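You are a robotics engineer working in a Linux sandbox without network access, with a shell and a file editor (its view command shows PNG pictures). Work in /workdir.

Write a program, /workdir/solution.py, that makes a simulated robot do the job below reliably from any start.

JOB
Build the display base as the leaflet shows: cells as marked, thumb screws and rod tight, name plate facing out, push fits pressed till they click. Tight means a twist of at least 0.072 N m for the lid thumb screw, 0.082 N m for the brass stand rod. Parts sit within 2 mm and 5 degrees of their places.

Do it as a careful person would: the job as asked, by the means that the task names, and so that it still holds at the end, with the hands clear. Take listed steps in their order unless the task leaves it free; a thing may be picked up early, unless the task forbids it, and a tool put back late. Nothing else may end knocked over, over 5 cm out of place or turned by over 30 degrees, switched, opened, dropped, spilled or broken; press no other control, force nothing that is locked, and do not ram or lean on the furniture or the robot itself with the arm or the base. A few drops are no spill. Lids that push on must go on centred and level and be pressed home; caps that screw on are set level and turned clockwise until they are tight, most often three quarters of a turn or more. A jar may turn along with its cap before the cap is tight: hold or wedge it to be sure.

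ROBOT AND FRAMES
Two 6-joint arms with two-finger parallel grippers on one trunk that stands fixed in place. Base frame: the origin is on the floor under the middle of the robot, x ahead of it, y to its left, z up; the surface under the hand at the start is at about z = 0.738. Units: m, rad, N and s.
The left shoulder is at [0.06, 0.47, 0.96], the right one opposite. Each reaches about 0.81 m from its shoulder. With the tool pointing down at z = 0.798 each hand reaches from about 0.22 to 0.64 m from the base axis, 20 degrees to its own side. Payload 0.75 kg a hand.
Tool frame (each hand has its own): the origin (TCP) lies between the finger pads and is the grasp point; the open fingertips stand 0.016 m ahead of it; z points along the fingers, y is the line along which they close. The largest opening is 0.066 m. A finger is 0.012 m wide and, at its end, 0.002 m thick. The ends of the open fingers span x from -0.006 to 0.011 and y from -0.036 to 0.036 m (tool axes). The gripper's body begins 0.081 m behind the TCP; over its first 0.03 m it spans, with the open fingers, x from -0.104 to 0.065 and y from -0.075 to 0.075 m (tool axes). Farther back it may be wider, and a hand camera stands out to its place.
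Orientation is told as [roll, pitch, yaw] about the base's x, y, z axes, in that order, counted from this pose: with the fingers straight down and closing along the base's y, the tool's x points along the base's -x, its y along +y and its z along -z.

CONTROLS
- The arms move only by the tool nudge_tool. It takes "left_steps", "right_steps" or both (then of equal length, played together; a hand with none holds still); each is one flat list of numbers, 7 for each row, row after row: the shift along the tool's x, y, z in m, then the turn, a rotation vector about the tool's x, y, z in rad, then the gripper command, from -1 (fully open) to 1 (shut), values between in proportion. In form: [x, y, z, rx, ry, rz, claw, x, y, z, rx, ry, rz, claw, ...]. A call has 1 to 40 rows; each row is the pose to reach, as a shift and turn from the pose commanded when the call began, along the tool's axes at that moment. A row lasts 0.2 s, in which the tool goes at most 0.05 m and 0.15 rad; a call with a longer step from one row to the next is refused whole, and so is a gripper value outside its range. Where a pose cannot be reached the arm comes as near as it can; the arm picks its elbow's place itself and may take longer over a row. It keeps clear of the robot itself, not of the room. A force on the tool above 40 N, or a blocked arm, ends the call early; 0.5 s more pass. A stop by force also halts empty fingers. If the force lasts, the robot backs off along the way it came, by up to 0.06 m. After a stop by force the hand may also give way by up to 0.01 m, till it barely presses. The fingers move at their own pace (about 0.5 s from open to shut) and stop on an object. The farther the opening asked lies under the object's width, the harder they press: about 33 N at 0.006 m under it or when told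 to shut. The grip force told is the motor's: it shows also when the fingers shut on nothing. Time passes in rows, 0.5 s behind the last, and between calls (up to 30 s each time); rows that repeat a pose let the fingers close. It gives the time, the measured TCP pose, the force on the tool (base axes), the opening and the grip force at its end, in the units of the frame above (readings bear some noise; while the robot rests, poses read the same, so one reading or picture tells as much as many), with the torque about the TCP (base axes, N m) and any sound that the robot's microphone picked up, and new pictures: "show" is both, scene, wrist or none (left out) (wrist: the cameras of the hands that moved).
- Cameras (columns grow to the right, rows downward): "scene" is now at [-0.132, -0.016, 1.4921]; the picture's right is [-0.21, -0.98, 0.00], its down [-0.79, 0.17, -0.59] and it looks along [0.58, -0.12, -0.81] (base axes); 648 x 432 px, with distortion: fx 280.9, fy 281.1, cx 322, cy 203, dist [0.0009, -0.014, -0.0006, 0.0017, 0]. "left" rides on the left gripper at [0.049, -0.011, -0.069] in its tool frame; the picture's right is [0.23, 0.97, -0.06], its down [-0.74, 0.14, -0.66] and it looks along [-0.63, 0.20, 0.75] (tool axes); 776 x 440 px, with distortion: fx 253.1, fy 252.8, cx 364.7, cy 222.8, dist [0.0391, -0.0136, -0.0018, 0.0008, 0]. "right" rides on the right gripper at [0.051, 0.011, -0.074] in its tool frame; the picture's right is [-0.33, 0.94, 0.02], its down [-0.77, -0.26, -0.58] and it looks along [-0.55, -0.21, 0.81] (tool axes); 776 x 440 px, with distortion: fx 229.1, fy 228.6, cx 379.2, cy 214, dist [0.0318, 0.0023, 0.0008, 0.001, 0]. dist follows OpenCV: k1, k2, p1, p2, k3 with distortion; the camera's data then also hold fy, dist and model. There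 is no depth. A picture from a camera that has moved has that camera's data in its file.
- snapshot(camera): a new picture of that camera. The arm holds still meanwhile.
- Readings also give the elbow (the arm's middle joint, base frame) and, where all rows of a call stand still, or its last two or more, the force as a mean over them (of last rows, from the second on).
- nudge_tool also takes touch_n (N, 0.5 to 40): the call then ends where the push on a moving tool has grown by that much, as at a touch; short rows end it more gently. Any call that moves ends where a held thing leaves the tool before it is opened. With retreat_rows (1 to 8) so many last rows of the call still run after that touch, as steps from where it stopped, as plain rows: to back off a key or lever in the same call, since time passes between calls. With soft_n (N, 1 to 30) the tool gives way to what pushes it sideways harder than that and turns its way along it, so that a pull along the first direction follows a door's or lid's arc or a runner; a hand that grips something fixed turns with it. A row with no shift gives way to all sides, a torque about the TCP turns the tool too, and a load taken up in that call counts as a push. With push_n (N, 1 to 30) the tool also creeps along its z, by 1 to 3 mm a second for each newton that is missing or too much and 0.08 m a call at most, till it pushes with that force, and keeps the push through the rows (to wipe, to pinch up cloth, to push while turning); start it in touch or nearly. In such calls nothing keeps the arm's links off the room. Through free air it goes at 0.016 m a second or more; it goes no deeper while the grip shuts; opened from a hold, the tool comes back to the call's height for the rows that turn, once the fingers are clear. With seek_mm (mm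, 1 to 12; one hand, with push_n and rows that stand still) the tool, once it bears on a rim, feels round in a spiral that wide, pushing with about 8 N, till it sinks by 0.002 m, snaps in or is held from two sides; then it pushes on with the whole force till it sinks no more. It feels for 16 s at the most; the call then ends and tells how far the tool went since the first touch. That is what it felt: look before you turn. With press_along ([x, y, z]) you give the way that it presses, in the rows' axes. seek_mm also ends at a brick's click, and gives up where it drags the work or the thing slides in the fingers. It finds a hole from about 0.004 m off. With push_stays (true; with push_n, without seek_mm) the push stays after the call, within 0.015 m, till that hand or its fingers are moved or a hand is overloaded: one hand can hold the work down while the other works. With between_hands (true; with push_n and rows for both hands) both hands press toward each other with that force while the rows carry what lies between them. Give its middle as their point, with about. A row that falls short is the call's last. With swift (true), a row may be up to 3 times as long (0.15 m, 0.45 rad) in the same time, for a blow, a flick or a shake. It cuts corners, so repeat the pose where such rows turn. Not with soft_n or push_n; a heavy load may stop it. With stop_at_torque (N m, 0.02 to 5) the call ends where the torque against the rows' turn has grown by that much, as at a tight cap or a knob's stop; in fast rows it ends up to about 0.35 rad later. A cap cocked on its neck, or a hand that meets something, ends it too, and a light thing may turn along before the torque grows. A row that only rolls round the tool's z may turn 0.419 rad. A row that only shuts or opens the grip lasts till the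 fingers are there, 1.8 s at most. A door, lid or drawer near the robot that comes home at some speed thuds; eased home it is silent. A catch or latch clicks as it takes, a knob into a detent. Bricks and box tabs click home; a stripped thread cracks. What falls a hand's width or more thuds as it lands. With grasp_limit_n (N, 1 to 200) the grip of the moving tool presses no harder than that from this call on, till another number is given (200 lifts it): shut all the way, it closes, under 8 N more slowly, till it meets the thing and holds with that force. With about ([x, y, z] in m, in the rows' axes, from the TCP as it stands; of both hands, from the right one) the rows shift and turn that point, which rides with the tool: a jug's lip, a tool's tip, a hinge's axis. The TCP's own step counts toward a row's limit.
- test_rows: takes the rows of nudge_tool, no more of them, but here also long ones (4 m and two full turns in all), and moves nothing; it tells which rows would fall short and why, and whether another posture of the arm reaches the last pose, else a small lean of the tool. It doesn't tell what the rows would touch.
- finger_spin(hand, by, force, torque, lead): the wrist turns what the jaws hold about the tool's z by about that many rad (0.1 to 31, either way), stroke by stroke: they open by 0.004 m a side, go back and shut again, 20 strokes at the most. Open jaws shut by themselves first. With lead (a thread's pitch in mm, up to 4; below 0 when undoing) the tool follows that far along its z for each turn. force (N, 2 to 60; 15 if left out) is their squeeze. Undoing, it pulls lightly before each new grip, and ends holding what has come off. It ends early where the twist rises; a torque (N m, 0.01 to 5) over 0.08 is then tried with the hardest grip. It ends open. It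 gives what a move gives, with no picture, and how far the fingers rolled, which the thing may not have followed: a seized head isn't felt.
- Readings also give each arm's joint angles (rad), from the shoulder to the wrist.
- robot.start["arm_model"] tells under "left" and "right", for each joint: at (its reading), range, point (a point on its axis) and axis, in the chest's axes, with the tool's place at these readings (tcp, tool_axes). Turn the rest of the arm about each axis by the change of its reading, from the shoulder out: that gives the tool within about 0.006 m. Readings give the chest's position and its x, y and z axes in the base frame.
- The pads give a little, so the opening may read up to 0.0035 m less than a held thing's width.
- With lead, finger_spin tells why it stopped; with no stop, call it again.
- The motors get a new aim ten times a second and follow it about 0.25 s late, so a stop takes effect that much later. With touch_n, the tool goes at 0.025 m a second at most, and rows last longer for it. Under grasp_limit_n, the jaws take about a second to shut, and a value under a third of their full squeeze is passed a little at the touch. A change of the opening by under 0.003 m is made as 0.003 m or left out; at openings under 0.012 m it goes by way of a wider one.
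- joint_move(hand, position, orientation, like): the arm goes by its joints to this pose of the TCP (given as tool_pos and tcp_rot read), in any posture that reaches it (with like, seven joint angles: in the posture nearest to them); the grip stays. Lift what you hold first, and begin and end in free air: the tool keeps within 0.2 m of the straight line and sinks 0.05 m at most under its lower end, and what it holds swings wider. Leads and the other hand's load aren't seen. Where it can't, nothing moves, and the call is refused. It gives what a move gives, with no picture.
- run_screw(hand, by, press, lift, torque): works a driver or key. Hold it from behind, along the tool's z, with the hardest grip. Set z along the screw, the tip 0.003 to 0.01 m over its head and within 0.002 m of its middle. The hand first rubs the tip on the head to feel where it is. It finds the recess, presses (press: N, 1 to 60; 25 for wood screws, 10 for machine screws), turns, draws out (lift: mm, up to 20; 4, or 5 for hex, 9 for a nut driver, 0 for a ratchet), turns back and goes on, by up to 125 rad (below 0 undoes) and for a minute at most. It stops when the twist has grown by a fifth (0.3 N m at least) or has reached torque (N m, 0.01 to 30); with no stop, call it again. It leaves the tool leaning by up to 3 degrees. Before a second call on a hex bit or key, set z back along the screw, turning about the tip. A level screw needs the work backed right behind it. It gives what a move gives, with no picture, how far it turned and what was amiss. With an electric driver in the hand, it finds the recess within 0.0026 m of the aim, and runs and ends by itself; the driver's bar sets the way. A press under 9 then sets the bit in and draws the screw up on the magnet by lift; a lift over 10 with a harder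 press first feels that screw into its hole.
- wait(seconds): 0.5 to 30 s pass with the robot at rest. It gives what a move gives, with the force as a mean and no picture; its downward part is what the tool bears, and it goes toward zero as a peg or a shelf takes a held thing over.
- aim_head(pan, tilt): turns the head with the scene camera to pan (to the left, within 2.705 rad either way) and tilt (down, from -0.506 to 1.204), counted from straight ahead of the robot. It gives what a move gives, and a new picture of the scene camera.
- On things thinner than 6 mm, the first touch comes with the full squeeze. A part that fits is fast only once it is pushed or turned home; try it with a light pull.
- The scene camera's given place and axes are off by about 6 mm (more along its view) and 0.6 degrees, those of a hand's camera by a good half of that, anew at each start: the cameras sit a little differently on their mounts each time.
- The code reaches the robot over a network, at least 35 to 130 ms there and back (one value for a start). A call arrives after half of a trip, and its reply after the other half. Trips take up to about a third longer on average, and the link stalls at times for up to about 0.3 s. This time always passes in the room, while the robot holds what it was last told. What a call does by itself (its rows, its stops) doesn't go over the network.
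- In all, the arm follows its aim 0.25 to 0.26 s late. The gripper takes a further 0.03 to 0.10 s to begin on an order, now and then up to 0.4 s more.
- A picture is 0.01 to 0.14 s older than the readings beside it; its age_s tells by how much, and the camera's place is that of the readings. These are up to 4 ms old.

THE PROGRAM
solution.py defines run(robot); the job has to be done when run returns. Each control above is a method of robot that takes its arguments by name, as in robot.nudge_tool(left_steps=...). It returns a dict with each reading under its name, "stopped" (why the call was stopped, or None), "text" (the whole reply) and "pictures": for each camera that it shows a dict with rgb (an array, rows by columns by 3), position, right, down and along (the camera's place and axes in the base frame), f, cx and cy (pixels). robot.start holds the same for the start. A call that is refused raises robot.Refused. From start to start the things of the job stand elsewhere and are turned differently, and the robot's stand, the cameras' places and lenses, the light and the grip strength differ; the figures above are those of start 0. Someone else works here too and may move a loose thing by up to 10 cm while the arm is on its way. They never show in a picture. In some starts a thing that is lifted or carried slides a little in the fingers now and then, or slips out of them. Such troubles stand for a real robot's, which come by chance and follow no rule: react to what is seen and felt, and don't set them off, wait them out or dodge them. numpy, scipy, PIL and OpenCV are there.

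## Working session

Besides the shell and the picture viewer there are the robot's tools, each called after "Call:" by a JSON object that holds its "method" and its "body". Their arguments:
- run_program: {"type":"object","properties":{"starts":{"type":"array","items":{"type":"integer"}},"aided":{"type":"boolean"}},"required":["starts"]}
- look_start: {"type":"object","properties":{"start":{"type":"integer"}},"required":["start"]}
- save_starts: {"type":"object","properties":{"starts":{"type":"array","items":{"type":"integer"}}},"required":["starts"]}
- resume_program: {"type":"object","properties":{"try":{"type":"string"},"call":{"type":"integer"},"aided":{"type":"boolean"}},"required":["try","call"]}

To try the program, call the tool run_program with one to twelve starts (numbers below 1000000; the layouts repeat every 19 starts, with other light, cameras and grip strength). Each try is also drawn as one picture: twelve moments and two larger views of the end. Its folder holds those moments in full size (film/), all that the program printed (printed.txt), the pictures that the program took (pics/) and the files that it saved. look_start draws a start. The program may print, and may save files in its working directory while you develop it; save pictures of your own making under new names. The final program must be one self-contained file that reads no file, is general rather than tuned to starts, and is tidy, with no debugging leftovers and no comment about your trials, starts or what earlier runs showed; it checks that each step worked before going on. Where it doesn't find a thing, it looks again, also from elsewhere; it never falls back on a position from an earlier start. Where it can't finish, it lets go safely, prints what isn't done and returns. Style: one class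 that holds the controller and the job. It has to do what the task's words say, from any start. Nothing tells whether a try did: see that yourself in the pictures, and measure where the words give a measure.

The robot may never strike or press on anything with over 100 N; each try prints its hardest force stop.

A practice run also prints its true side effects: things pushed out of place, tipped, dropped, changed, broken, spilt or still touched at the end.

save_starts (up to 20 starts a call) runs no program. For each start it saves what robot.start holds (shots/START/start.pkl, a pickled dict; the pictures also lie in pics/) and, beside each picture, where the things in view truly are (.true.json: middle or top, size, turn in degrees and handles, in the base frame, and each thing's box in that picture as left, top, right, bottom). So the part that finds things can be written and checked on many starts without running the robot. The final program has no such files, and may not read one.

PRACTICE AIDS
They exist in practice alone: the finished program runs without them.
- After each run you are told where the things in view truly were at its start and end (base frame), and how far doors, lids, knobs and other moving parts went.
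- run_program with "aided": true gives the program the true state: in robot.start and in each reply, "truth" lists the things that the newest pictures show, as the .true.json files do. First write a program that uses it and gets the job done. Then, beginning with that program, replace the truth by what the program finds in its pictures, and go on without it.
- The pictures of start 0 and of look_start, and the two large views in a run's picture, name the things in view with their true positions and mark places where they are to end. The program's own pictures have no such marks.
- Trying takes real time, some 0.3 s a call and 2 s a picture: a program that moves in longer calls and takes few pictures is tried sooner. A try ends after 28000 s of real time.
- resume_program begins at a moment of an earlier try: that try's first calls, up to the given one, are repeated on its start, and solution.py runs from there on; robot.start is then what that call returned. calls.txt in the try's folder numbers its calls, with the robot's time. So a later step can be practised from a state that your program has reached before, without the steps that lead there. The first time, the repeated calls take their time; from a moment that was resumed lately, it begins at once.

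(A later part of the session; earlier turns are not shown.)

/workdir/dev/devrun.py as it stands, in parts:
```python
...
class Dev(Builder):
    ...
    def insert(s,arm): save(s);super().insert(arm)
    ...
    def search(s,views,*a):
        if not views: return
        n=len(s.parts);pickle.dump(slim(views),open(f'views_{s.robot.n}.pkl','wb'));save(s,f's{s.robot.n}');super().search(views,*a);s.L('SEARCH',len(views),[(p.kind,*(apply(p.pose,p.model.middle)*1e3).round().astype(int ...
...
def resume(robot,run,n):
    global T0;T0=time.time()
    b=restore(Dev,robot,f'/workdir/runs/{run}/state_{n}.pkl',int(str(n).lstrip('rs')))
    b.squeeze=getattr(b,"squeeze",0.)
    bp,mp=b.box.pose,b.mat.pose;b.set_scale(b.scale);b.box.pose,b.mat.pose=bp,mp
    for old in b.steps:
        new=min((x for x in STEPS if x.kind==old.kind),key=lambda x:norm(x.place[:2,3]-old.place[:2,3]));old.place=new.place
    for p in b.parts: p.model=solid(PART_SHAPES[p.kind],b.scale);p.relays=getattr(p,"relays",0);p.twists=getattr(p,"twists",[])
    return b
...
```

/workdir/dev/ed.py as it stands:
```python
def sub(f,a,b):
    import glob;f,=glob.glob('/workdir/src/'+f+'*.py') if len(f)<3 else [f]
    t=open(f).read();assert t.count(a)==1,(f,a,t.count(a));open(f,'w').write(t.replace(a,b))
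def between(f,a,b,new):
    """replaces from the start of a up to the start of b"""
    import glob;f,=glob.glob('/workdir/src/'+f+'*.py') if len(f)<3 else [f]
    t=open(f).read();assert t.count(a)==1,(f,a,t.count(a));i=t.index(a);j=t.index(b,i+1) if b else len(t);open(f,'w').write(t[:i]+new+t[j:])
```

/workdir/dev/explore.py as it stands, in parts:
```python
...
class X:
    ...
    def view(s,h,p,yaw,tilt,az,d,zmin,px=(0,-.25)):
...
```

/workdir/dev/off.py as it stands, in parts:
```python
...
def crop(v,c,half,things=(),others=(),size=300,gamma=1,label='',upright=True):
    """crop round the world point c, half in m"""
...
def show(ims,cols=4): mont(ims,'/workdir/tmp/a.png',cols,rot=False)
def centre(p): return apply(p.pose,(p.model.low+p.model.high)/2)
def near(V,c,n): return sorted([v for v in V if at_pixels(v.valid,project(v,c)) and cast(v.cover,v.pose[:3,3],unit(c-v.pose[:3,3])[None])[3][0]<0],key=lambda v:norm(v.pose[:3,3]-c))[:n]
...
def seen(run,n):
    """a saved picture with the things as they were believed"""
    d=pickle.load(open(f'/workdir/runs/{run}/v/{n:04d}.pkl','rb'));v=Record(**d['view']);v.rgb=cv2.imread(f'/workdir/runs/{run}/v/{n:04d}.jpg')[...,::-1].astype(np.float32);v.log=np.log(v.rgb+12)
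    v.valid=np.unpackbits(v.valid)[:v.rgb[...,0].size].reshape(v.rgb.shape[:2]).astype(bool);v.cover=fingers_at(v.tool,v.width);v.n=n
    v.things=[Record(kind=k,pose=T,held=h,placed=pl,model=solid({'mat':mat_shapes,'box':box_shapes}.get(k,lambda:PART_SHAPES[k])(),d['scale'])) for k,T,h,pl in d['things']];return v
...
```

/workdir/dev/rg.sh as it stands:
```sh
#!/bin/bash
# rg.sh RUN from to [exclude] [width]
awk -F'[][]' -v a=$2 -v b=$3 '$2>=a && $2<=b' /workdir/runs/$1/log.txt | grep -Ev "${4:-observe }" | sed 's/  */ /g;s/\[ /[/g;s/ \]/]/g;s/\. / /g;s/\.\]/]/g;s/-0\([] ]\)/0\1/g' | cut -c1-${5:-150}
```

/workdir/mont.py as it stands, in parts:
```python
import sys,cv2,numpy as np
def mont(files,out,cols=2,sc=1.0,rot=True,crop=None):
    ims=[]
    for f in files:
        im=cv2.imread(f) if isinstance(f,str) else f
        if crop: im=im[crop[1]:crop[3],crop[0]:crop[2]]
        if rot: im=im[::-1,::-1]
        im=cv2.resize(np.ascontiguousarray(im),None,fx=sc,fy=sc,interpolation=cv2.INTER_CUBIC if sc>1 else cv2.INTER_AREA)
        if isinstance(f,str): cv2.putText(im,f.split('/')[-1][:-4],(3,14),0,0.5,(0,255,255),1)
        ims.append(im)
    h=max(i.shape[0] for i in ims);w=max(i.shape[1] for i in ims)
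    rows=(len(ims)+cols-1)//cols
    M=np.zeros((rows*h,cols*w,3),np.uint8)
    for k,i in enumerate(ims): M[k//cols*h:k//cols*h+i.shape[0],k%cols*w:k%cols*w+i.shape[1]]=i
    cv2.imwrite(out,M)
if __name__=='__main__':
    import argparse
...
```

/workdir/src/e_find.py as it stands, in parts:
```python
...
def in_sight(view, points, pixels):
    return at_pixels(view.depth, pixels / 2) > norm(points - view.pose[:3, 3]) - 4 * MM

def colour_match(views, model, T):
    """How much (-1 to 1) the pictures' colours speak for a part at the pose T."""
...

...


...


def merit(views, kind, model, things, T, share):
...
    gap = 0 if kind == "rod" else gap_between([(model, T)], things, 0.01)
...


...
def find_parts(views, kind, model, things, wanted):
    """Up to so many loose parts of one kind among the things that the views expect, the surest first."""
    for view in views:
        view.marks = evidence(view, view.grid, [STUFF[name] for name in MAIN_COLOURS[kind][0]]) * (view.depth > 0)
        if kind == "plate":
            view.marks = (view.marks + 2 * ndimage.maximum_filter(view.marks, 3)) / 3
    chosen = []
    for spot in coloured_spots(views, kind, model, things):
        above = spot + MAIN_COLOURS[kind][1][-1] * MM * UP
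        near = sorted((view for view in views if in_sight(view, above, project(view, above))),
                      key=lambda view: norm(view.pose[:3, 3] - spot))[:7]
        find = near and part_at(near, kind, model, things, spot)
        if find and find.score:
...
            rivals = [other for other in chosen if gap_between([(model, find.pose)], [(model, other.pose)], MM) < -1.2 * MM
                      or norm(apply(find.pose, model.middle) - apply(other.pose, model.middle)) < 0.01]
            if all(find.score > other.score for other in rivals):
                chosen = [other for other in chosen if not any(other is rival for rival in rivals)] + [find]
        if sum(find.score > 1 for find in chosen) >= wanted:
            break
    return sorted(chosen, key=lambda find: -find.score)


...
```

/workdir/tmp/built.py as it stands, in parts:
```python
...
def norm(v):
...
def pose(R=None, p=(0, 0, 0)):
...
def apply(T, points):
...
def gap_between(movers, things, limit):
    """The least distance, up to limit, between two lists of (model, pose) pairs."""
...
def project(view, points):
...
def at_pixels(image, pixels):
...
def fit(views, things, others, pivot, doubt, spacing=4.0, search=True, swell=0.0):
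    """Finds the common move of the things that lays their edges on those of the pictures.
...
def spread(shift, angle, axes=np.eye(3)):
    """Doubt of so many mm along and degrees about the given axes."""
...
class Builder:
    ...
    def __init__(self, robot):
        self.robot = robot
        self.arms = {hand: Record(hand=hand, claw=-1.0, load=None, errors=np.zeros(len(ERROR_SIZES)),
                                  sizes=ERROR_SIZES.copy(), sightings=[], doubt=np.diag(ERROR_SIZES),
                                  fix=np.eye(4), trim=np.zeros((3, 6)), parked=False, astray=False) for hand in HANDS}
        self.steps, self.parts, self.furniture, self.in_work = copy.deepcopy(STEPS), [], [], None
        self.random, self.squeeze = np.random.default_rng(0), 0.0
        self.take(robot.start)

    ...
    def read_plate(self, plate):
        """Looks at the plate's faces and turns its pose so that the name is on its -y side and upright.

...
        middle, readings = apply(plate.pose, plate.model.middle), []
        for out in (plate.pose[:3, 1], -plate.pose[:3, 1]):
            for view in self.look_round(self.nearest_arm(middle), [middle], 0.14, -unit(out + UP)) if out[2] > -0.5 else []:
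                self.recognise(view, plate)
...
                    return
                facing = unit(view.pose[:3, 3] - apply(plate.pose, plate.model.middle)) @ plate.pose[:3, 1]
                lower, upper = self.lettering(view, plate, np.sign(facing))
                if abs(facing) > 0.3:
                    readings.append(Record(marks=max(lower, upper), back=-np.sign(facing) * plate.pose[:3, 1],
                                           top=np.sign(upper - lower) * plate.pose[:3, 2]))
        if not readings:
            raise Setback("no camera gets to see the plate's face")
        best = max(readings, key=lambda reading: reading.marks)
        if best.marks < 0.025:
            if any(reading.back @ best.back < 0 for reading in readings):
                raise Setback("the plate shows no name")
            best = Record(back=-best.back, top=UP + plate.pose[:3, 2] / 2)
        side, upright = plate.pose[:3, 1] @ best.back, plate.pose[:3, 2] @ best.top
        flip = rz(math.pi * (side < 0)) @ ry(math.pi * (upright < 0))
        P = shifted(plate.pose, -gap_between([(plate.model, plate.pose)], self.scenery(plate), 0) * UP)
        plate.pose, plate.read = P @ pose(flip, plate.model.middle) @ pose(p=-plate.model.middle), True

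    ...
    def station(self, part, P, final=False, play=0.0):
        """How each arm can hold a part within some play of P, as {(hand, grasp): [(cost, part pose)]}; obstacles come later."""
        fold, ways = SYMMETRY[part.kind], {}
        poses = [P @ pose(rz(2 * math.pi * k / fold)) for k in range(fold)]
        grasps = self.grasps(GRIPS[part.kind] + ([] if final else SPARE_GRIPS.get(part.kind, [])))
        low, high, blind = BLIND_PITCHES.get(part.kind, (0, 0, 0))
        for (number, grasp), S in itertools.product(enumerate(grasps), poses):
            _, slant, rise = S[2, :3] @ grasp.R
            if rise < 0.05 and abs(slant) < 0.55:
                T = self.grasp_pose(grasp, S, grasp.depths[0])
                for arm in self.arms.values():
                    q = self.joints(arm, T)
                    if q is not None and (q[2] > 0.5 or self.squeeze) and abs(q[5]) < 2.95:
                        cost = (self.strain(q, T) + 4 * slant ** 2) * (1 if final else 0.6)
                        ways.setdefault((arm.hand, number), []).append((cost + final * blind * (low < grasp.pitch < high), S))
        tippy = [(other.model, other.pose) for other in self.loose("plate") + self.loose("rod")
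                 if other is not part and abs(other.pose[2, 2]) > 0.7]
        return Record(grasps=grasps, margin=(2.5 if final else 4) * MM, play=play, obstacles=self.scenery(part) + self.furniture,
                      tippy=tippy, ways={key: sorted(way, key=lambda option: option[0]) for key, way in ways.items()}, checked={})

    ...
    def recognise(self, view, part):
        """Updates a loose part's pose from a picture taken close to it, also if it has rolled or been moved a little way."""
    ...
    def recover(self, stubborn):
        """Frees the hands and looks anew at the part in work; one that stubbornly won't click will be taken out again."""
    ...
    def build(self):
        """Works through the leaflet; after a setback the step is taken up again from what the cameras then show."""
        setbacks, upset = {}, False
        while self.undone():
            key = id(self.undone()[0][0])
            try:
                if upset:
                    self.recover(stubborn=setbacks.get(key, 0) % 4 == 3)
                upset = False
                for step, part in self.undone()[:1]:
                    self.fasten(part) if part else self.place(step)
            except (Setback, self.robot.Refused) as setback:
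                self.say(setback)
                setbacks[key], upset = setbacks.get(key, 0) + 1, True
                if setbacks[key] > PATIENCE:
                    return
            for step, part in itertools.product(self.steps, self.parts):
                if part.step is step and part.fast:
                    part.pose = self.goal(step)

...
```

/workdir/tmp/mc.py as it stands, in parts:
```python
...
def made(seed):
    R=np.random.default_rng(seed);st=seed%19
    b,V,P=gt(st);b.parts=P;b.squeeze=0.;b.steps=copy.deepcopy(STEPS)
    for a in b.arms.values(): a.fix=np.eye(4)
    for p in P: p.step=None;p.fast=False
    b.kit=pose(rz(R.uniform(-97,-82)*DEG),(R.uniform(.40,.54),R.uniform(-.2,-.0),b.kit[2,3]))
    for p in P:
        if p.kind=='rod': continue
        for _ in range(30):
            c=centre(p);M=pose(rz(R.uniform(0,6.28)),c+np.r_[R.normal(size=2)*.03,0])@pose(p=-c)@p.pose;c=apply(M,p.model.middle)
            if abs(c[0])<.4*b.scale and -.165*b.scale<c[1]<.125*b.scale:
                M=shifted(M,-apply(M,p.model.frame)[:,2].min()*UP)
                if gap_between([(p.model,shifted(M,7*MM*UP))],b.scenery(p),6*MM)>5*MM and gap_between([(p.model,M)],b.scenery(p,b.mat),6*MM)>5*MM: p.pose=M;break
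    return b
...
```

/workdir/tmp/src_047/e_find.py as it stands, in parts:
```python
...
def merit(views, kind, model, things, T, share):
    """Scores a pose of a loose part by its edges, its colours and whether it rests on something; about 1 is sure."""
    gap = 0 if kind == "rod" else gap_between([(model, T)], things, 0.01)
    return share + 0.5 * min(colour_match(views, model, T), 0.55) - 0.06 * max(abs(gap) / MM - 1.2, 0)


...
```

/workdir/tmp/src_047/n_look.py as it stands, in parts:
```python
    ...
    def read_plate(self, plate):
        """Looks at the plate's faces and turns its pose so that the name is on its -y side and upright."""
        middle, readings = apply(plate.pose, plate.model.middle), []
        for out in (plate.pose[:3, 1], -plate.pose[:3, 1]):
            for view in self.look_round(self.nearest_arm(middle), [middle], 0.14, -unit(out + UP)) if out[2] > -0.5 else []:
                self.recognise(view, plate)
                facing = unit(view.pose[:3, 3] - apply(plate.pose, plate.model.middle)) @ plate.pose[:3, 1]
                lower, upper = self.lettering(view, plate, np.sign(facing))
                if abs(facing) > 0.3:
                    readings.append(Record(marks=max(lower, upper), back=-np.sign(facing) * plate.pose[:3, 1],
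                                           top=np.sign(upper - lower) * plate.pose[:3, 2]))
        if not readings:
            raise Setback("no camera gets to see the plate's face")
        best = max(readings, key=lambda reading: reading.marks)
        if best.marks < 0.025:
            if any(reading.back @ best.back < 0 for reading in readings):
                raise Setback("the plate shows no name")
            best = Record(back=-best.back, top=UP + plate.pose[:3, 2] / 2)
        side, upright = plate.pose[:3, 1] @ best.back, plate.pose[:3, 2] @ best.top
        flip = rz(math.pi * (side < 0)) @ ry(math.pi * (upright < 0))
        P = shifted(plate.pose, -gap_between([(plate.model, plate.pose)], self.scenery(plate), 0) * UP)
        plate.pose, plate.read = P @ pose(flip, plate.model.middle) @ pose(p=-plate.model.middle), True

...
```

```bash
cd /workdir && export OMP_NUM_THREADS=1 OPENBLAS_NUM_THREADS=1 && diff -rq src tmp/src_047; cat > tmp/e1.py <<'E'
from ed import *
sub('e','''    """Scores a pose of a loose part by its edges, its colours and whether it rests on something; about 1 is sure."""
    gap = 0 if kind == "rod" else gap_between([(model, T)], things, 0.01)
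    return share + 0.5 * min(colour_match(views, model, T), 0.55) - 0.06 * max(abs(gap) / MM - 1.2, 0)
''','''    """Scores a pose of a loose part by its edges, its colours and whether it rests in the open; about 1 is sure."""
    gap = 0 if kind == "rod" else gap_between([(model, T)], things, 0.01)
    return (share + 0.5 * min(colour_match(views, model, T), 0.55) - 0.06 * max(abs(gap) / MM - 1.2, 0)
            - 2 * max(0.4 - exposure(views, model, T), 0))
''')
sub('e','''def merit(views''','''def exposure(views, model, T):
    """The share of a part at the pose T that no known thing hides."""
    body = apply(T, (model.frame[::3] + model.middle) / 2)
    pixels = [project(view, body) for view in views]
    pictured = sum((at_pixels(view.depth, spots / 2) > 0).sum() for view, spots in zip(views, pixels))
    return sum(in_sight(view, body, spots).sum() for view, spots in zip(views, pixels)) / max(pictured, 1)


def sprawl(views, model, T):
    """The share of a ring round a part at the pose T that has its colour too, as on a larger thing."""
    angle = np.linspace(0, 2 * math.pi, 40)
    ring = apply(T, model.middle) + (norm(model.high - model.low) / 2 + 0.01) * np.c_[np.cos(angle), np.sin(angle), 0 * angle]
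    marks = np.concatenate([at_pixels(view.marks, project(view, ring) / 2) for view in views])
    return (marks > 0.3).sum() / max((marks != 0).sum(), 1)


def merit(views''')
sub('e','''        if find and find.score:
''','''        if find and find.score:
            find.score -= max(sprawl(near, model, find.pose) - 0.25, 0)
''')
sub('n','''                self.recognise(view, plate)
                facing''','''                self.recognise(view, plate)
                if norm(apply(plate.pose, plate.model.middle) - middle) > 0.04:
                    return
                facing''')
sub('n','''so that the name is on its -y side and upright."""''','''so that the name is on its -y side and upright.

        A plate that turns out to lie elsewhere stays unread."""''')
E
PYTHONPATH=dev python tmp/e1.py && sed -i "s/bare %.2f'%(SH\[r.pose.tobytes()\],colour_match(views,model,r.pose),bare(views,model,r.pose))/sprawl %.2f bare %.2f'%(SH[r.pose.tobytes()],colour_match(views,model,r.pose),sprawl(views,model,r.pose),bare(views,model,r.pose))/" tmp/p2.py && (timeout 570 python tmp/p2.py 047 > tmp/p2_047.txt 2>&1 &) ; timeout 570 python tmp/p2.py 046 > tmp/p2_046.txt 2>&1; cat tmp/p2_046.txt tmp/p2_047.txt | awk '/^0/{r=$0} /^ /{ if ($(NF-2)>0.12 || $NF<0.8 || $4<0.8) print r, $0} /Error|Traceback/' | cut -c1-150
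```

```text
046_start110 42    screw 7 score 0.56 [ 217. -119.   15.] up -0.0 share 0.42 col 0.27 sprawl 0.09 bare 1.00
046_start110 42    screw 3 score 0.60 [532.  18.  -2.] up 0.3 share 0.43 col 0.84 sprawl 0.32 bare 1.00
046_start110 42    plate 3 score 0.64 [547.  16.   3.] up 1.0 share 0.37 col 0.84 sprawl 0.42 bare 1.00
046_start112 35    screw 5 score 0.58 [522.  17.  -2.] up -0.1 share 0.37 col 0.46 sprawl 0.25 bare 1.00
046_start112 35    plate 4 score 0.61 [541.  21.  -2.] up 0.2 share 0.50 col 0.72 sprawl 0.35 bare 1.00
046_start113 41    plate 6 score 0.67 [557.  -2.  -8.] up -0.0 share 0.51 col 0.72 sprawl 0.60 bare 1.00
046_start114 41    plate 4 score 0.61 [555.   2.  -6.] up -0.0 share 0.44 col 0.73 sprawl 0.45 bare 1.00
047_start117 560    plate 4 score 0.66 [136. -84.   4.] up 0.2 share 0.68 col 0.42 sprawl 0.01 bare 0.41
047_start117 572    plate 2 score 0.68 [ 512. -127.   -4.] up 0.0 share 0.50 col 0.72 sprawl 0.42 bare 1.00
047_start117 572    plate 3 score 0.71 [ 231. -120.   10.] up 1.0 share 0.77 col -0.09 sprawl 0.00 bare 1.00
047_start117 572    plate 3 score 0.70 [157. -83.  19.] up 1.0 share 0.80 col -0.19 sprawl 0.00 bare 1.00
047_start117 572    plate 3 score 0.65 [152. -74.   5.] up 1.0 share 0.79 col -0.04 sprawl 0.00 bare 0.69
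047_start117 583    plate 3 score 0.66 [552. -13.  -7.] up 0.0 share 0.49 col 0.87 sprawl 0.79 bare 1.00
047_start118 38    plate 4 score 0.63 [561.  20.  -6.] up -0.0 share 0.46 col 0.64 sprawl 0.57 bare 1.00
047_start120 37    plate 4 score 0.61 [564.  23.  -6.] up -0.0 share 0.45 col 0.52 sprawl 0.52 bare 1.00
047_start121 42    plate 5 score 0.66 [558.   1.  -8.] up -0.0 share 0.48 col 0.77 sprawl 0.54 bare 1.00
047_start122 34    rod 2 score 0.58 [-277.   44.   46.] up 1.0 share 0.48 col 0.21 sprawl 0.03 bare 1.00
047_start122 34    cap 2 score 0.58 [-264.  238.   52.] up 0.1 share 0.69 col 0.69 sprawl 0.57 bare 1.00
047_start122 34    cap 5 score 0.58 [-182.  216.   30.] up 1.0 share 0.41 col 0.34 sprawl 0.37 bare 1.00
047_start122 34    plate 6 score 0.61 [565.  -1.  -5.] up 0.0 share 0.49 col 0.79 sprawl 0.67 bare 1.00
```

```bash
cd /workdir && bash dev/rg.sh 047_start125 538 553 'calib\|observe' | cut -c1-170 | head -30; echo; bash dev/rg.sh 047_start125 680 708 'calib\|observe' | cut -c1-170 | head -50; echo;  bash dev/rg.sh 047_start129 94 108 'calib\|observe' | cut -c1-170 | head -30; echo;  bash dev/rg.sh 047_start118 588 606 'calib\|observe' | cut -c1-170 | head -30; grep -h "PICK rod\|PICK lamp" runs/047_start125/log.txt runs/047_start118/log.txt
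```

```text
[538] >> press 1 [-37.6 14.3 47] w 12.8 F [1.2 1.6 3]
[539] follow r 6 to [-37.1 16.1 92.3] miss [-0.4 -1.9 -0.9 -0.1 0.1 0.3] F [2.4 4.1 -3.5]
[539] ===== 9 lamp t 1790 sim 1179
[539] PICK lamp left cost 1.56 True [0 0 9.3] 3.5 tilt [35, 45] at [-334 -138.2 2.1]
[540] follow r 24 to [452 -166.3 283.1] miss [0.7 0.5 0.1 -0.2 0.3 0.2] F [3.4 -0.6 2.5]
[541] follow l 25 to [-326.8 -142.6 65] miss [0.6 1.5 0.6 0.1 -0.1 0.2] F [-1 2 2.7]
[542] observe mat 0.77 201 [-0.6 0.8 0.1] [-1.5 0.2 -0.1]
[542] fit lamp 1.00 34 [-0.4 -0.9 0 0.1 0 0.1] crop 95
[543] follow l 6 to [-328.7 -146.2 36.2] miss [-0.7 -1.4 -1.2 0 0 -0.1] F [-0.5 0.3 2.9]
[544] follow l 1 to [-327.7 -144 36.5] miss [0.3 0.9 0 0.3 -0.2 0.2] F [0 -0.5 0]
[545] follow l 5 to [-328.8 -145.6 18.9] miss [-0.8 -0.8 -0.5 -0.1 0.1 0] F [-1.3 1.9 2.3]
[546] follow l 1 to [-328.6 -145 18.7] miss [-0.6 -0.1 -0.2 0.1 0.1 0.2] F [1 -1.1 0.3]
[547] fit lamp 1.00 84 [-0.3 -0.1 -0.8 1.8 1.4 0.1] crop 96
[548] grip 0.0 -> 15.4 33.0
[549] follow l 7 to [-327.9 -144.6 62.7] miss [0.7 0.5 -1.1 0.2 -0.2 0.2] F [0.8 -0.5 -4.4]
[550] held lamp 0.98 65 [-0.6 -0.4 1.6 -0.5 2.6 -0.5] crop 97
[551] follow l 22 to [49.2 13.7 84] miss [-1.9 -0.4 -3.8 -0.2 0.5 -0.1] F [1 -2.4 1.3]
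[552] observe mat 0.96 177 [-0.6 -1.1 -0.1] [-0.4 -0.1 0.2]
[552] observe box 0.79 326 [0.2 -0.3 0] [-0.6 0 0]
[552] held lamp 0.95 63 [-0.3 -0.1 0.4 0 2.1 0] crop 98
[552] SETBACK the left arm can't reach that far slide<settle<insert<place<build
[552] ENTERED False [-1.3 1.6 32.5 1.1 -0.7 0.1] TRUE [46.9 31.7 72] yaw 123.0 tilt 4 box [0.428, -0.101] -92.0
[553] follow l 6 to [50.2 14.7 123.1] miss [0.7 0.8 5.1 0.2 -0.2 0.1] F [0.4 0.5 -2.6]

[680] follow l 5 to [-318.9 46.1 54.7] miss [0.4 -0.8 -0.4 0 0.2 0.1] F [1.6 -0.2 2.3]
[681] follow l 1 to [-319.9 45.4 54.1] miss [-0.8 -1.4 -0.6 -0.1 0.3 -0.3] F [-0.8 -0.1 -0.6]
[682] fit rod 0.89 300 [0.5 0.1 0.1 0.2 -0.6 0] crop 122
[683] grip 0.0 -> 9.9 33.5
[684] follow l 7 to [-321.1 46 96.6] miss [-1 -0.2 -2.7 -0.2 0.5 0.1] F [1.4 -1 -4.2]
[685] held rod 0.80 125 [0.4 0.1 -1.1 0.2 -1.6 -0.1] crop 123
[686] follow l 17 to [8.9 -12.3 122.7] miss [-0.9 0.3 -5.1 -0.3 0.3 -0.2] F [0.2 1.2 0]
[687] observe mat 0.97 252 [1.4 -0.6 0.1] [0.1 0 -0.1]
[687] observe box 0.92 498 [-0.8 -0.1 0] [-1 -0.1 0]
[687] held rod 0.72 126 [0.9 0 1 -0.4 -0.7 0.2] crop 124
[688] follow l 5 to [7.6 -14.1 100.2] miss [-3.1 -0.9 -4.9 -0.3 0.6 -0.2] F [-4.6 8.3 0.1]
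[689] follow l 3 to [10.2 -13 103.7] miss [-0.5 0.1 -1.3 -0.1 0.3 -0.2] F [-6.5 10.3 -0.5]
[690] observe mat 0.96 247 [-0.5 -0.2 0] [0.5 0 -0.1]
[690] observe box 0.90 548 [0.3 0.4 -0.2] [-0.4 -0.1 0.2]
[690] held rod 0.77 126 [-0.1 0.1 0.1 0.1 0.4 0] crop 125
[691] follow l 7 to [8 -9.2 99.6] miss [0.4 -0.5 -0.3 0.3 0.2 0] F [-0.3 -0.7 0.8]
[692] follow l 3 to [7.8 -8.6 96.8] miss [0.2 0.1 0.9 -0.2 -0.5 0.1] F [4.3 -6.1 6.3]
[693] >> rub 2 [-0.9 -0.8 22.6 -7.1 -4.5 0.2] w 9.9 F [9 -12.5 -0.2] 
[694] >> rub 2 [-1.1 0.8 22.1 -0.4 0.2 0] w 9.9 F [4.3 -6.6 -0.1] 
[694] >> above [-1.1 0.8 22.1 -0.4 0.2 0] w 9.9 F [4.3 -6.6 -0.1] 
[695] follow l 3 to [10 -11.8 97.1] miss [-0.4 1.2 4.4 0.4 -0.4 0.1] F [7.3 -11.6 1.2]
[695] >> lowered [0 1.6 22 0.4 -0.4 0.1] w 9.9 F [7.3 -11.6 1.2] 
[696] >> press 1 [-0.3 1.4 22 0.4 -0.5 0.2] w 9.9 F [-3.1 3 -0.6] 
[697] observe mat 0.97 240 [-0.1 0.1 0.1] [0.6 0 -0.1]
[697] observe box 0.86 574 [0 0 0] [-0.4 0 0.1]
[697] held rod 0.78 115 [0.4 -0.2 0.4 -0.5 -0.3 0.3] crop 126
[697] ENTERED False [-0.2 1.8 21.7 1.1 -0.4 0.1] TRUE [0 1 106] yaw 42.0 tilt 2 box [0.428, -0.1] -92.0
[698] follow l 3 to [8.2 -12.9 100.9] miss [-1.5 -0.9 -4.7 -0.2 0.3 0.3] F [1.7 -2.2 -3.8]
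[699] observe mat 0.95 242 [0.3 0 0] [0.3 0 -0.2]
[699] observe box 0.87 559 [-0.2 0 0.1] [-0.5 -0.1 0.1]
[699] held rod 0.74 123 [3.9 -0.6 3.2 -2.4 -10 0.8] crop 127
[700] follow l 5 to [5.8 -13.6 103.9] miss [-1 1 -1 0.1 0.2 0.1] F [-6.8 8.9 -0.6]
[701] follow l 1 to [7.4 -14 107.2] miss [0.7 0.5 3.1 0.1 -0.2 0.1] F [-5.5 7.3 -1.8]
[702] follow l 2 to [7.8 -13.7 107.7] miss [1 0.9 2.7 0.1 -0.3 -0.3] F [-2.5 2.8 -2.4]
[703] follow l 4 to [6.3 -13.6 98.2] miss [-0.5 1 -2.7 0.2 0.1 -0.2] F [9.9 -12.4 -2.5]
[704] >> rub 2 [-1.6 0.5 17.7 4.7 -6.3 0.1] w 9.9 F [1.4 -2.4 -0.9] 
[705] >> rub 2 [-2.5 -0.5 15 3.1 -4.2 0.2] w 9.9 F [-3.5 4.7 -1.4] 
[705] >> above [-2.5 -0.5 15 3.1 -4.2 0.2] w 9.9 F [-3.5 4.7 -1.4] 
[705] >> lowered [-2.5 -0.5 15 3.1 -4.2 0.2] w 9.9 F [-3.5 4.7 -1.4] 
[705] >> rub 2 [-2.5 -0.5 15 3.1 -4.2 0.2] w 9.9 F [-3.5 4.7 -1.4] 
[705] SETBACK the left arm can't reach that far bear<rub<wiggle<thread_in<insert<place<build
[705] ENTERED False [-2.5 -0.5 15 3.1 -4.2 0.2] TRUE [-5 -1.2 104] yaw 42.0 tilt 10 box [0.428, -0.1] -92.0
[706] follow l 6 to [-2.7 -20.3 125.3] miss [-1.9 -0.9 -4.6 -0.2 0.7 0] F [8.4 -12.9 -1.7]
[707] follow l 18 to [-319.2 44.1 113] miss [-1.2 -1.3 -2.6 -0.1 0 0.2] F [-1.6 1.3 0.6]
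[708] observe mat 0.75 334 [-0.8 1.4 0] [-0.1 0 -0.1]
[708] held rod 0.81 130 [-3.5 0.1 -3.9 2.1 11.4 -1] crop 128

[94] >> press 1 [-0.1 -0.1 1.1 0 -0.2 -0.3] w 11.5 F [9.7 -6.9 0.9] FAST
[94] ENTERED True [-0.1 -0.1 1.1 0 -0.2 -0.3] TRUE [-39.1 0.3 19] yaw -94.0 tilt 12 box [0.522, -0.02] -94.0
[95] grip 18.0 -> 17.5 0.0
[96] follow l 6 to [-59.4 -1 63.5] miss [0 -0.2 0.1 0 0 -0.1] F [2.1 -1.8 -4.7]
[96] ===== 2 cell t 294 sim 249
[96] ROUTE cell True cpu 9
[96] PICK cell left cost 3.49 True [0 0 -10.2] 3.0 tilt [7, 7] at [-223 -13.9 6.9]
[97] follow l 20 to [-223.6 1.6 65.1] miss [-0.3 -0.1 0.4 0 0.1 0.2] F [2.8 -1 1.7]
[98] observe mat 0.66 200 [-1.5 -0.4 -0.3] [0 0 -0.1]
[98] fit cell 0.99 120 [1.4 -0.4 0 0.4 0 0.2] crop 12
[99] follow l 6 to [-223.3 1.2 36.4] miss [0.1 -0.7 -1.3 -0.1 0.1 -0.1] F [3.8 -1.9 2]
[100] follow l 5 to [-223.8 0.9 18.7] miss [-0.3 -1 -1 -0.1 0.1 -0.2] F [-2.1 0.8 2.2]
[101] follow l 1 to [-223.1 1.5 18.7] miss [0.3 -0.4 0.1 0 -0.1 0.1] F [-5.3 2.3 -1.9]
[102] fit cell 0.99 285 [0 -0.1 -0.1 0.5 0 -0.2] crop 13
[103] grip 0.0 -> 11.5 33.0
[104] follow l 7 to [-223.6 1.6 62.9] miss [-0.6 0 -0.8 0 0.1 0.1] F [0.6 -1.1 -4.5]
[105] held cell 0.92 210 [0 0.1 -0.1 -0.1 0.3 0.6] crop 14
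[106] follow l 20 to [-58 21.7 65.7] miss [-1.4 -0.6 -1.7 -0.2 0.2 0.2] F [-1.3 1.3 1.7]
[107] observe mat 0.88 31 [0 0 0] [0 0 0]
[107] observe box 0.86 628 [1.7 0.2 0.4] [-1.1 0 0.1]
[107] held cell 0.89 200 [0.2 -0.1 -0.3 0.1 1.9 -0.6] crop 15
[107] SETBACK the left arm can't reach that far slide<settle<insert<place<build
[107] ENTERED False [-2.8 -0.5 36.1 -0.2 -1.7 -0.2] TRUE [-40.9 26.2 54] yaw -94.0 tilt 26 box [0.522, -0.02] -94.0
[108] follow l 6 to [-57.7 22.1 104.9] miss [0.2 0.4 5.3 0.4 -0.3 0.1] F [-2.2 1.7 -3.4]

[588] held rod 0.90 215 [-0.3 -0.1 -0.1 0.1 0.1 -0.1] crop 113
[589] follow l 19 to [-1.3 -2.6 123] miss [-1.2 -2 -6.5 -0.5 0.6 -0.1] F [-4.6 6.2 1.6]
[590] observe mat 0.96 204 [-0.1 -1.4 0] [1.1 0 -0.1]
[590] observe box 0.85 370 [-0.1 0 0.1] [-0.2 -0.2 0]
[590] held rod 0.82 216 [0.1 0.1 0 -0.1 -0.3 0.1] crop 114
[591] follow l 5 to [-0.7 -3.7 102.5] miss [-0.4 -1.6 -3 -0.3 0.3 0] F [-2.7 2.8 1]
[592] follow l 2 to [0.8 1.3 114.3] miss [1.1 3.4 8.8 0.7 -0.4 -0.1] F [2.7 -3.8 -2]
[593] observe mat 0.96 203 [0.7 -0.5 0] [0.1 0.1 0]
[593] observe box 0.83 411 [-0.3 0.4 -0.1] [-0.2 -0.1 0.1]
[593] held rod 0.82 216 [0 0.1 0 -0.1 0.1 0.1] crop 115
[594] follow l 7 to [1.4 -6.7 98.5] miss [-0.1 0.4 -2.4 -0.2 0.1 0] F [6.9 -9.9 -3.3]
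[595] follow l 2 to [2.1 -7 98.3] miss [0.6 0.1 1.4 0.5 -0.3 0] F [2.3 -3.3 5]
[596] >> rub 2 [-5.7 -1 15.4 7.4 3.1 -0.3] w 10.3 F [-4.3 6.7 0.5] 
[597] >> rub 2 [-5 -1.6 8.8 -0.4 1.2 0.2] w 10.3 F [-7.5 8.8 2.4] 
[597] >> above [-5 -1.6 8.8 -0.4 1.2 0.2] w 10.3 F [-7.5 8.8 2.4] 
[598] follow l 4 to [-1 -1.3 80.7] miss [-1.1 1 1 0 0.1 -0.1] F [-8.4 13.3 6.2]
[599] follow l 3 to [0.1 -0.9 80.7] miss [0 1.3 4.5 0.1 -0.1 0] F [-8 13.7 7.5]
[599] >> lowered [0.1 1.4 5.3 0.1 -0.1 0] w 10.3 F [-8 13.7 7.5] 
[600] >> press 1 [0.2 1.5 5.4 0.1 -0.3 -0.1] w 10.3 F [5.5 -6.7 0.4] 
[601] observe mat 0.95 164 [3.6 2.1 0] [0.4 0.2 0.1]
[601] observe box 0.77 582 [1.7 0.6 -0.3] [-0.2 0.1 -0.1]
[601] held rod 0.71 171 [-0.6 0 0.9 0.1 4.1 -0.1] crop 116
[601] ENTERED False [-8.3 -2.3 5.8 -0.9 3.6 0.3] TRUE [0 0 91] yaw -64.0 tilt 0 box [0.433, -0.181] -92.0
[602] follow l 6 to [-3.8 -3.6 83.3] miss [-3.9 -2.5 -22 -1 1.6 -0.2] F [7.9 -11 -9.2]
[603] observe mat 0.94 165 [-1.6 -1.2 -0.2] [0.2 -0.1 -0.1]
[603] observe box 0.76 579 [-2.4 -1 0.3] [-0.5 -0.1 0]
[603] held rod 0.74 174 [-1.5 -0.1 -1.1 0 0.1 0] crop 117
[604] follow l 7 to [-4.8 1.7 85.8] miss [-4.5 -1.2 -13.1 0.3 1.7 -0.9] F [-3.6 6.5 -2.5]
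[604] SETBACK the left arm fell short halted<follow<slide<settle<drag_in<thread_in<insert<place<build
[604] ENTERED True [-5.5 -3.4 12.7 -7.4 -0.4 -0.8] TRUE [-1.2 6 96] yaw -65.0 tilt 7 box [0.431, -0.178] -92.0
[499] PICK lamp right cost 0.0 True [0.  0.  9.3] 6.0 tilt [0, 0] at [306.6 -51.6  -0.1]
[539] PICK lamp left cost 1.56 True [0.  0.  9.3] 3.5 tilt [35, 45] at [-334.  -138.2    2.1]
[567] PICK lamp left cost 1.69 True [0.  0.  9.3] 3.5 tilt [44, 45] at [-336.5 -136.2   -0.6]
[674] PICK rod left cost 0.69 True [ 0.   0.  46.5] 9.0 tilt [-29, -30] at [-322.7   48.3   -1.1]
[734] PICK rod left cost 0.7 True [ 0.   0.  46.5] 9.0 tilt [-30, -30] at [-318.9   47.6    0.5]
[405] PICK lamp right cost 0.01 True [0.  0.  9.5] 6.0 tilt [0, 0] at [348.8 -58.9  -0.2]
[428] PICK lamp right cost 0.09 True [0.  0.  9.5] 6.0 tilt [8, 7] at [ 188.1 -140.5    0.3]
[578] PICK rod left cost 2.18 True [ 0.   0.  47.6] 9.0 tilt [-52, -52] at [-329.1   47.9    1.3]
```

```bash
cd /workdir && export OMP_NUM_THREADS=1 OPENBLAS_NUM_THREADS=1 && cat > tmp/e2.py <<'E'
from ed import *
sub('e','find.pose) - 0.25, 0)','find.pose) - 0.2, 0)')
sub('m','self.random, self.squeeze = np.random.default_rng(0), 0.0','self.random, self.squeeze, self.retries = np.random.default_rng(0), 0.0, 0')
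sub('o','''                        ways.setdefault((arm.hand, number), []).append((cost + final * blind * (low < grasp.pitch < high), S))
''','''                        cost += final * (blind * (low < grasp.pitch < high) + 2 * self.retries * max(1 - q[2], 0))
                        ways.setdefault((arm.hand, number), []).append((cost, S))
''')
sub('o','''{(hand, grasp): [(cost, part pose)]}; obstacles come later."""
''','''{(hand, grasp): [(cost, part pose)]}; obstacles come later.

        With each retry of a step, reach to spare at the seat counts for more."""
''')
sub('s','''            try:
                if upset:
                    self.recover(stubborn=setbacks.get(key, 0) % 4 == 3)
''','''            self.retries = setbacks.get(key, 0)
            try:
                if upset:
                    self.recover(stubborn=self.retries % 4 == 3)
''')
sub('s','setbacks[key], upset = setbacks.get(key, 0) + 1, True','setbacks[key], upset = self.retries + 1, True')
E
PYTHONPATH=dev python tmp/e2.py; sed -i 's/b.squeeze=getattr(b,"squeeze",0.)/b.squeeze=getattr(b,"squeeze",0.);b.retries=getattr(b,"retries",0)/' dev/off.py dev/devrun.py; sed -i 's/b.parts=P;b.squeeze=0./b.parts=P;b.retries=0;b.squeeze=0./' tmp/mc.py
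cat > tmp/pf.py <<'E'
"""when did the plate fall: share of its edges at the believed pose through the run"""
import sys;sys.path.insert(0,'/workdir/dev')
from off import *
import glob,re
for run in sys.argv[1:]:
    log=open(f'/workdir/runs/{run}/log.txt').read();end=int(re.search(r'\[(\d+)\] ===== 11 plate',log)[1]);out=[]
    for f in sorted(glob.glob(f'/workdir/runs/{run}/v/*.pkl')):
        n=int(f[-8:-4])
        if n>end+30: break
        v=seen(run,n);p=[t for t in v.things if t.kind=='plate']
        if not p: continue
        p=p[0];c=centre(p)
        if norm(v.pose[:3,3]-c)>.3 or not near([v],c,1): continue
        r=fit([v],[(p.model,p.pose)],[(t.model,t.pose) for t in v.things if t is not p],c,spread((2,2,.5),(1,1,2)),2.5)
        if r.count>15: out.append('%d:%.1f'%(n,r.share))
    print(run,end,*out);print('   ',*[f'{a}{b}' for a,b in re.findall(r'\[(\d+)\] (PICK \w+ \w)',log)],sep='|')
E
python tmp/pf.py 045_start102 046_start113 046_start116
```

```text
045_start102 592 581:0.3 595:0.2 597:1.0 599:1.0 604:0.9 609:1.0 611:1.0 613:1.0 618:0.9
   |41PICK cell l|66PICK cell l|103PICK cell l|122PICK cell r|147PICK board l|167PICK board r|170PICK board l|173PICK board r|201PICK flasher r|230PICK lid r|263PICK screw r|292PICK screw r|294PICK screw r|312PICK screw r|496PICK lamp r|522PICK lamp r|564PICK cap l|597PICK plate r|645PICK plate r|712PICK plate l|733PICK plate r|766PICK plate r|798PICK rod l|930PICK mount l
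046_start113 583 288:0.9 291:0.8 319:0.8 524:0.3 527:0.2 530:0.3 585:0.3 587:0.5 589:0.8 595:0.8 609:1.0 611:0.9
   |41PICK cell l|77PICK cell r|99PICK cell l|118PICK cell r|121PICK cell r|159PICK board l|177PICK board r|202PICK flasher l|220PICK flasher r|248PICK lid r|282PICK screw r|310PICK screw r|326PICK screw l|497PICK lamp r|522PICK lamp r|557PICK cap r|587PICK plate r|609PICK plate r|629PICK plate r|651PICK plate r|683PICK plate r|713PICK rod l|823PICK mount l
046_start116 565 44:0.9 47:1.0 50:1.0 55:0.9 62:1.0 66:0.7 68:1.0 71:1.0 74:1.0 280:0.9 285:0.8 288:0.8 327:0.9 534:0.2 536:0.2 549:0.2 553:0.2 567:0.3 569:0.5 571:0.9 576:0.9 581:0.9 583:1.0 590:1.0 592:1.0 595:1.0
   |41PICK cell r|66PICK cell r|87PICK cell l|121PICK cell l|138PICK cell r|174PICK board l|202PICK flasher l|218PICK flasher r|245PICK lid r|278PICK screw r|296PICK screw r|325PICK screw r|342PICK screw r|461PICK lamp r|498PICK lamp r|521PICK cap l|569PICK plate r|590PICK plate r|611PICK plate r|641PICK plate r|679PICK rod l|808PICK mount r
```

```bash
cd /workdir && export OMP_NUM_THREADS=1 OPENBLAS_NUM_THREADS=1 && cat > tmp/pg.py <<'E'
import sys;sys.path.insert(0,'/workdir/dev')
from off import *
import glob,re
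ims=[]
for a in sys.argv[1:]:
    run,lo,hi=a.split(':');row=[]
    for f in sorted(glob.glob(f'/workdir/runs/{run}/v/*.pkl')):
        n=int(f[-8:-4])
        if not int(lo)<=n<=int(hi): continue
        v=seen(run,n);p=[t for t in v.things if t.kind=='plate'][0];c=centre(p)
        if near([v],c,1): row.append(crop(v,c,.06,size=150,label=str(n)))
    row=[row[int(i)] for i in np.linspace(0,len(row)-1,20)];ims+=row
show(ims,10)
E
python tmp/pg.py 045_start102:41:595 046_start113:282:527 046_start116:278:536
```

```text
Traceback (most recent call last):
  File "/workdir/tmp/pg.py", line 10, in <module>
    v=seen(run,n);p=[t for t in v.things if t.kind=='plate'][0];c=centre(p)
                    ~~~~~~~~~~~~~~~~~~~~~~~~~~~~~~~~~~~~~~~~^^^
IndexError: list index out of range
```

View /workdir/tmp/a.png

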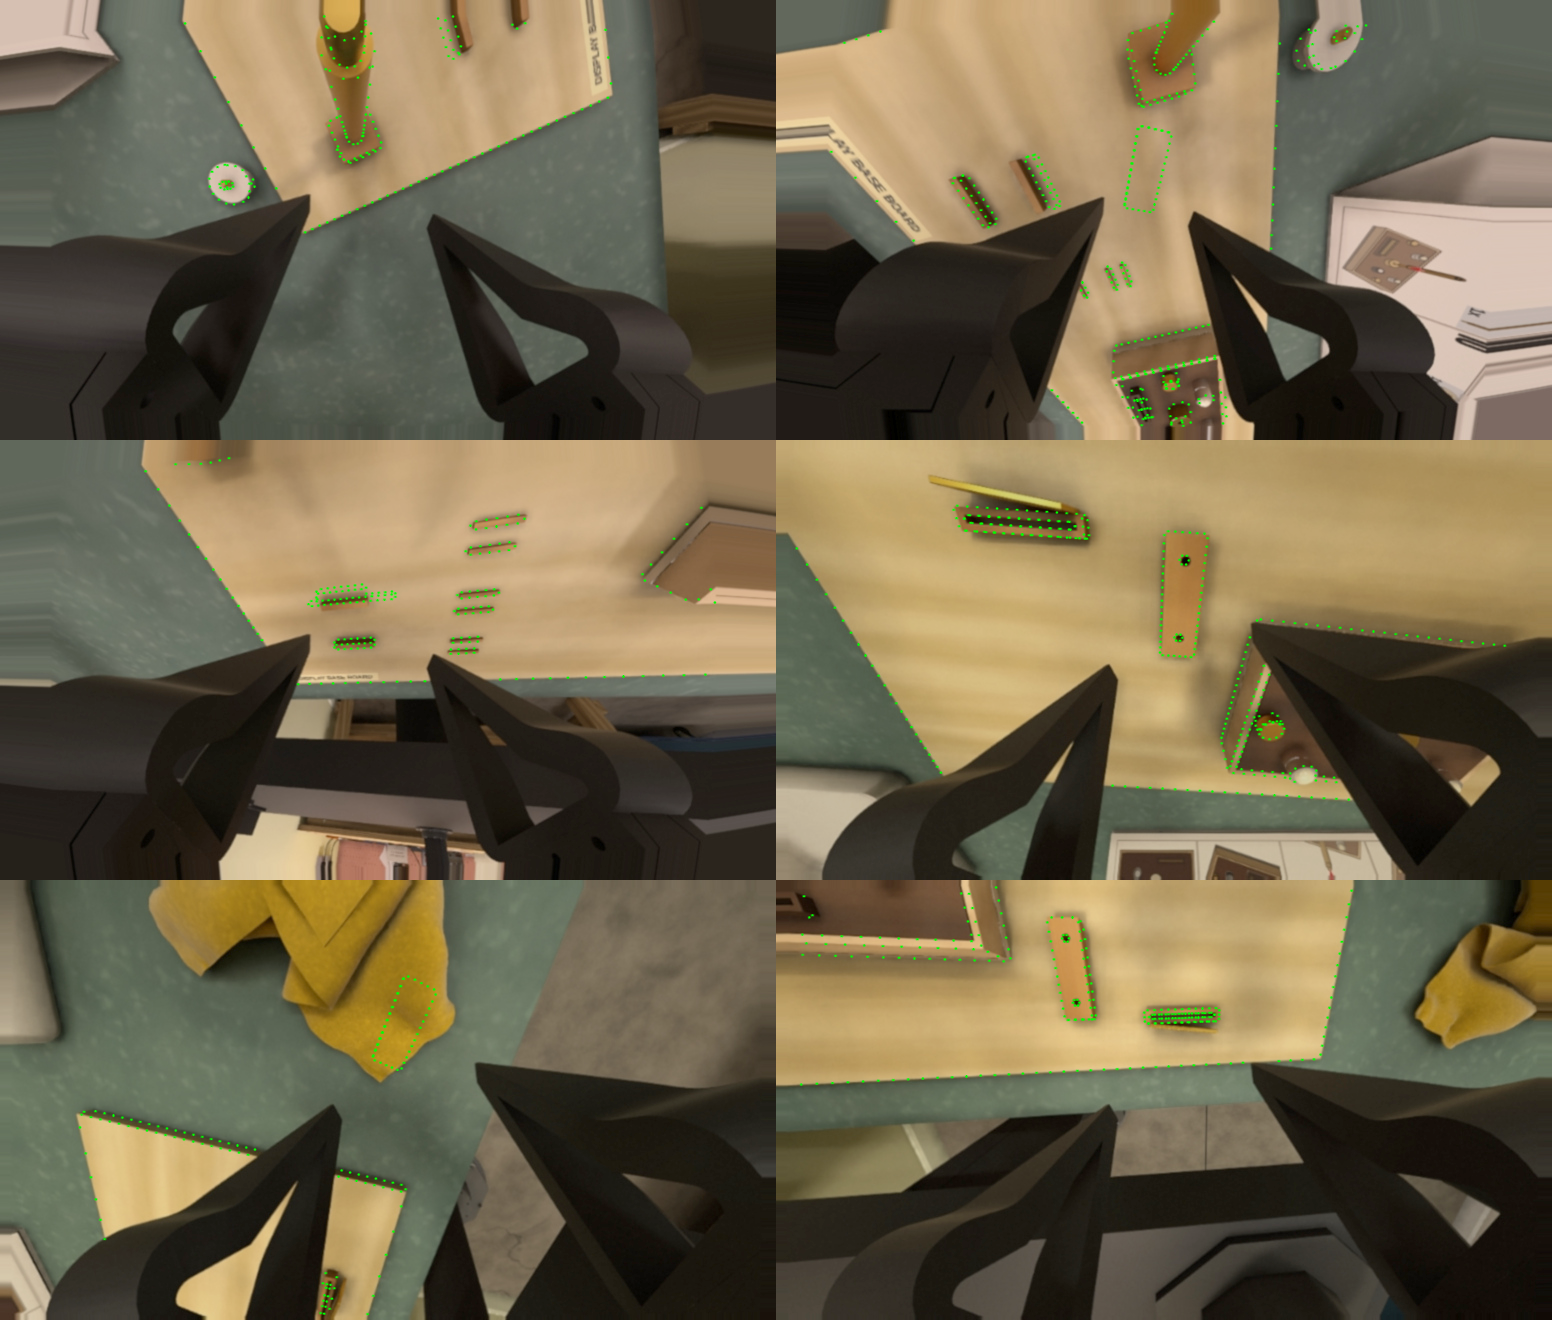

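```bash
cd /workdir && export OMP_NUM_THREADS=1 OPENBLAS_NUM_THREADS=1 && python tmp/pg.py 045_start102:43:595 046_start113:282:527 046_start116:278:536 && echo ok
```

```text
ok
```

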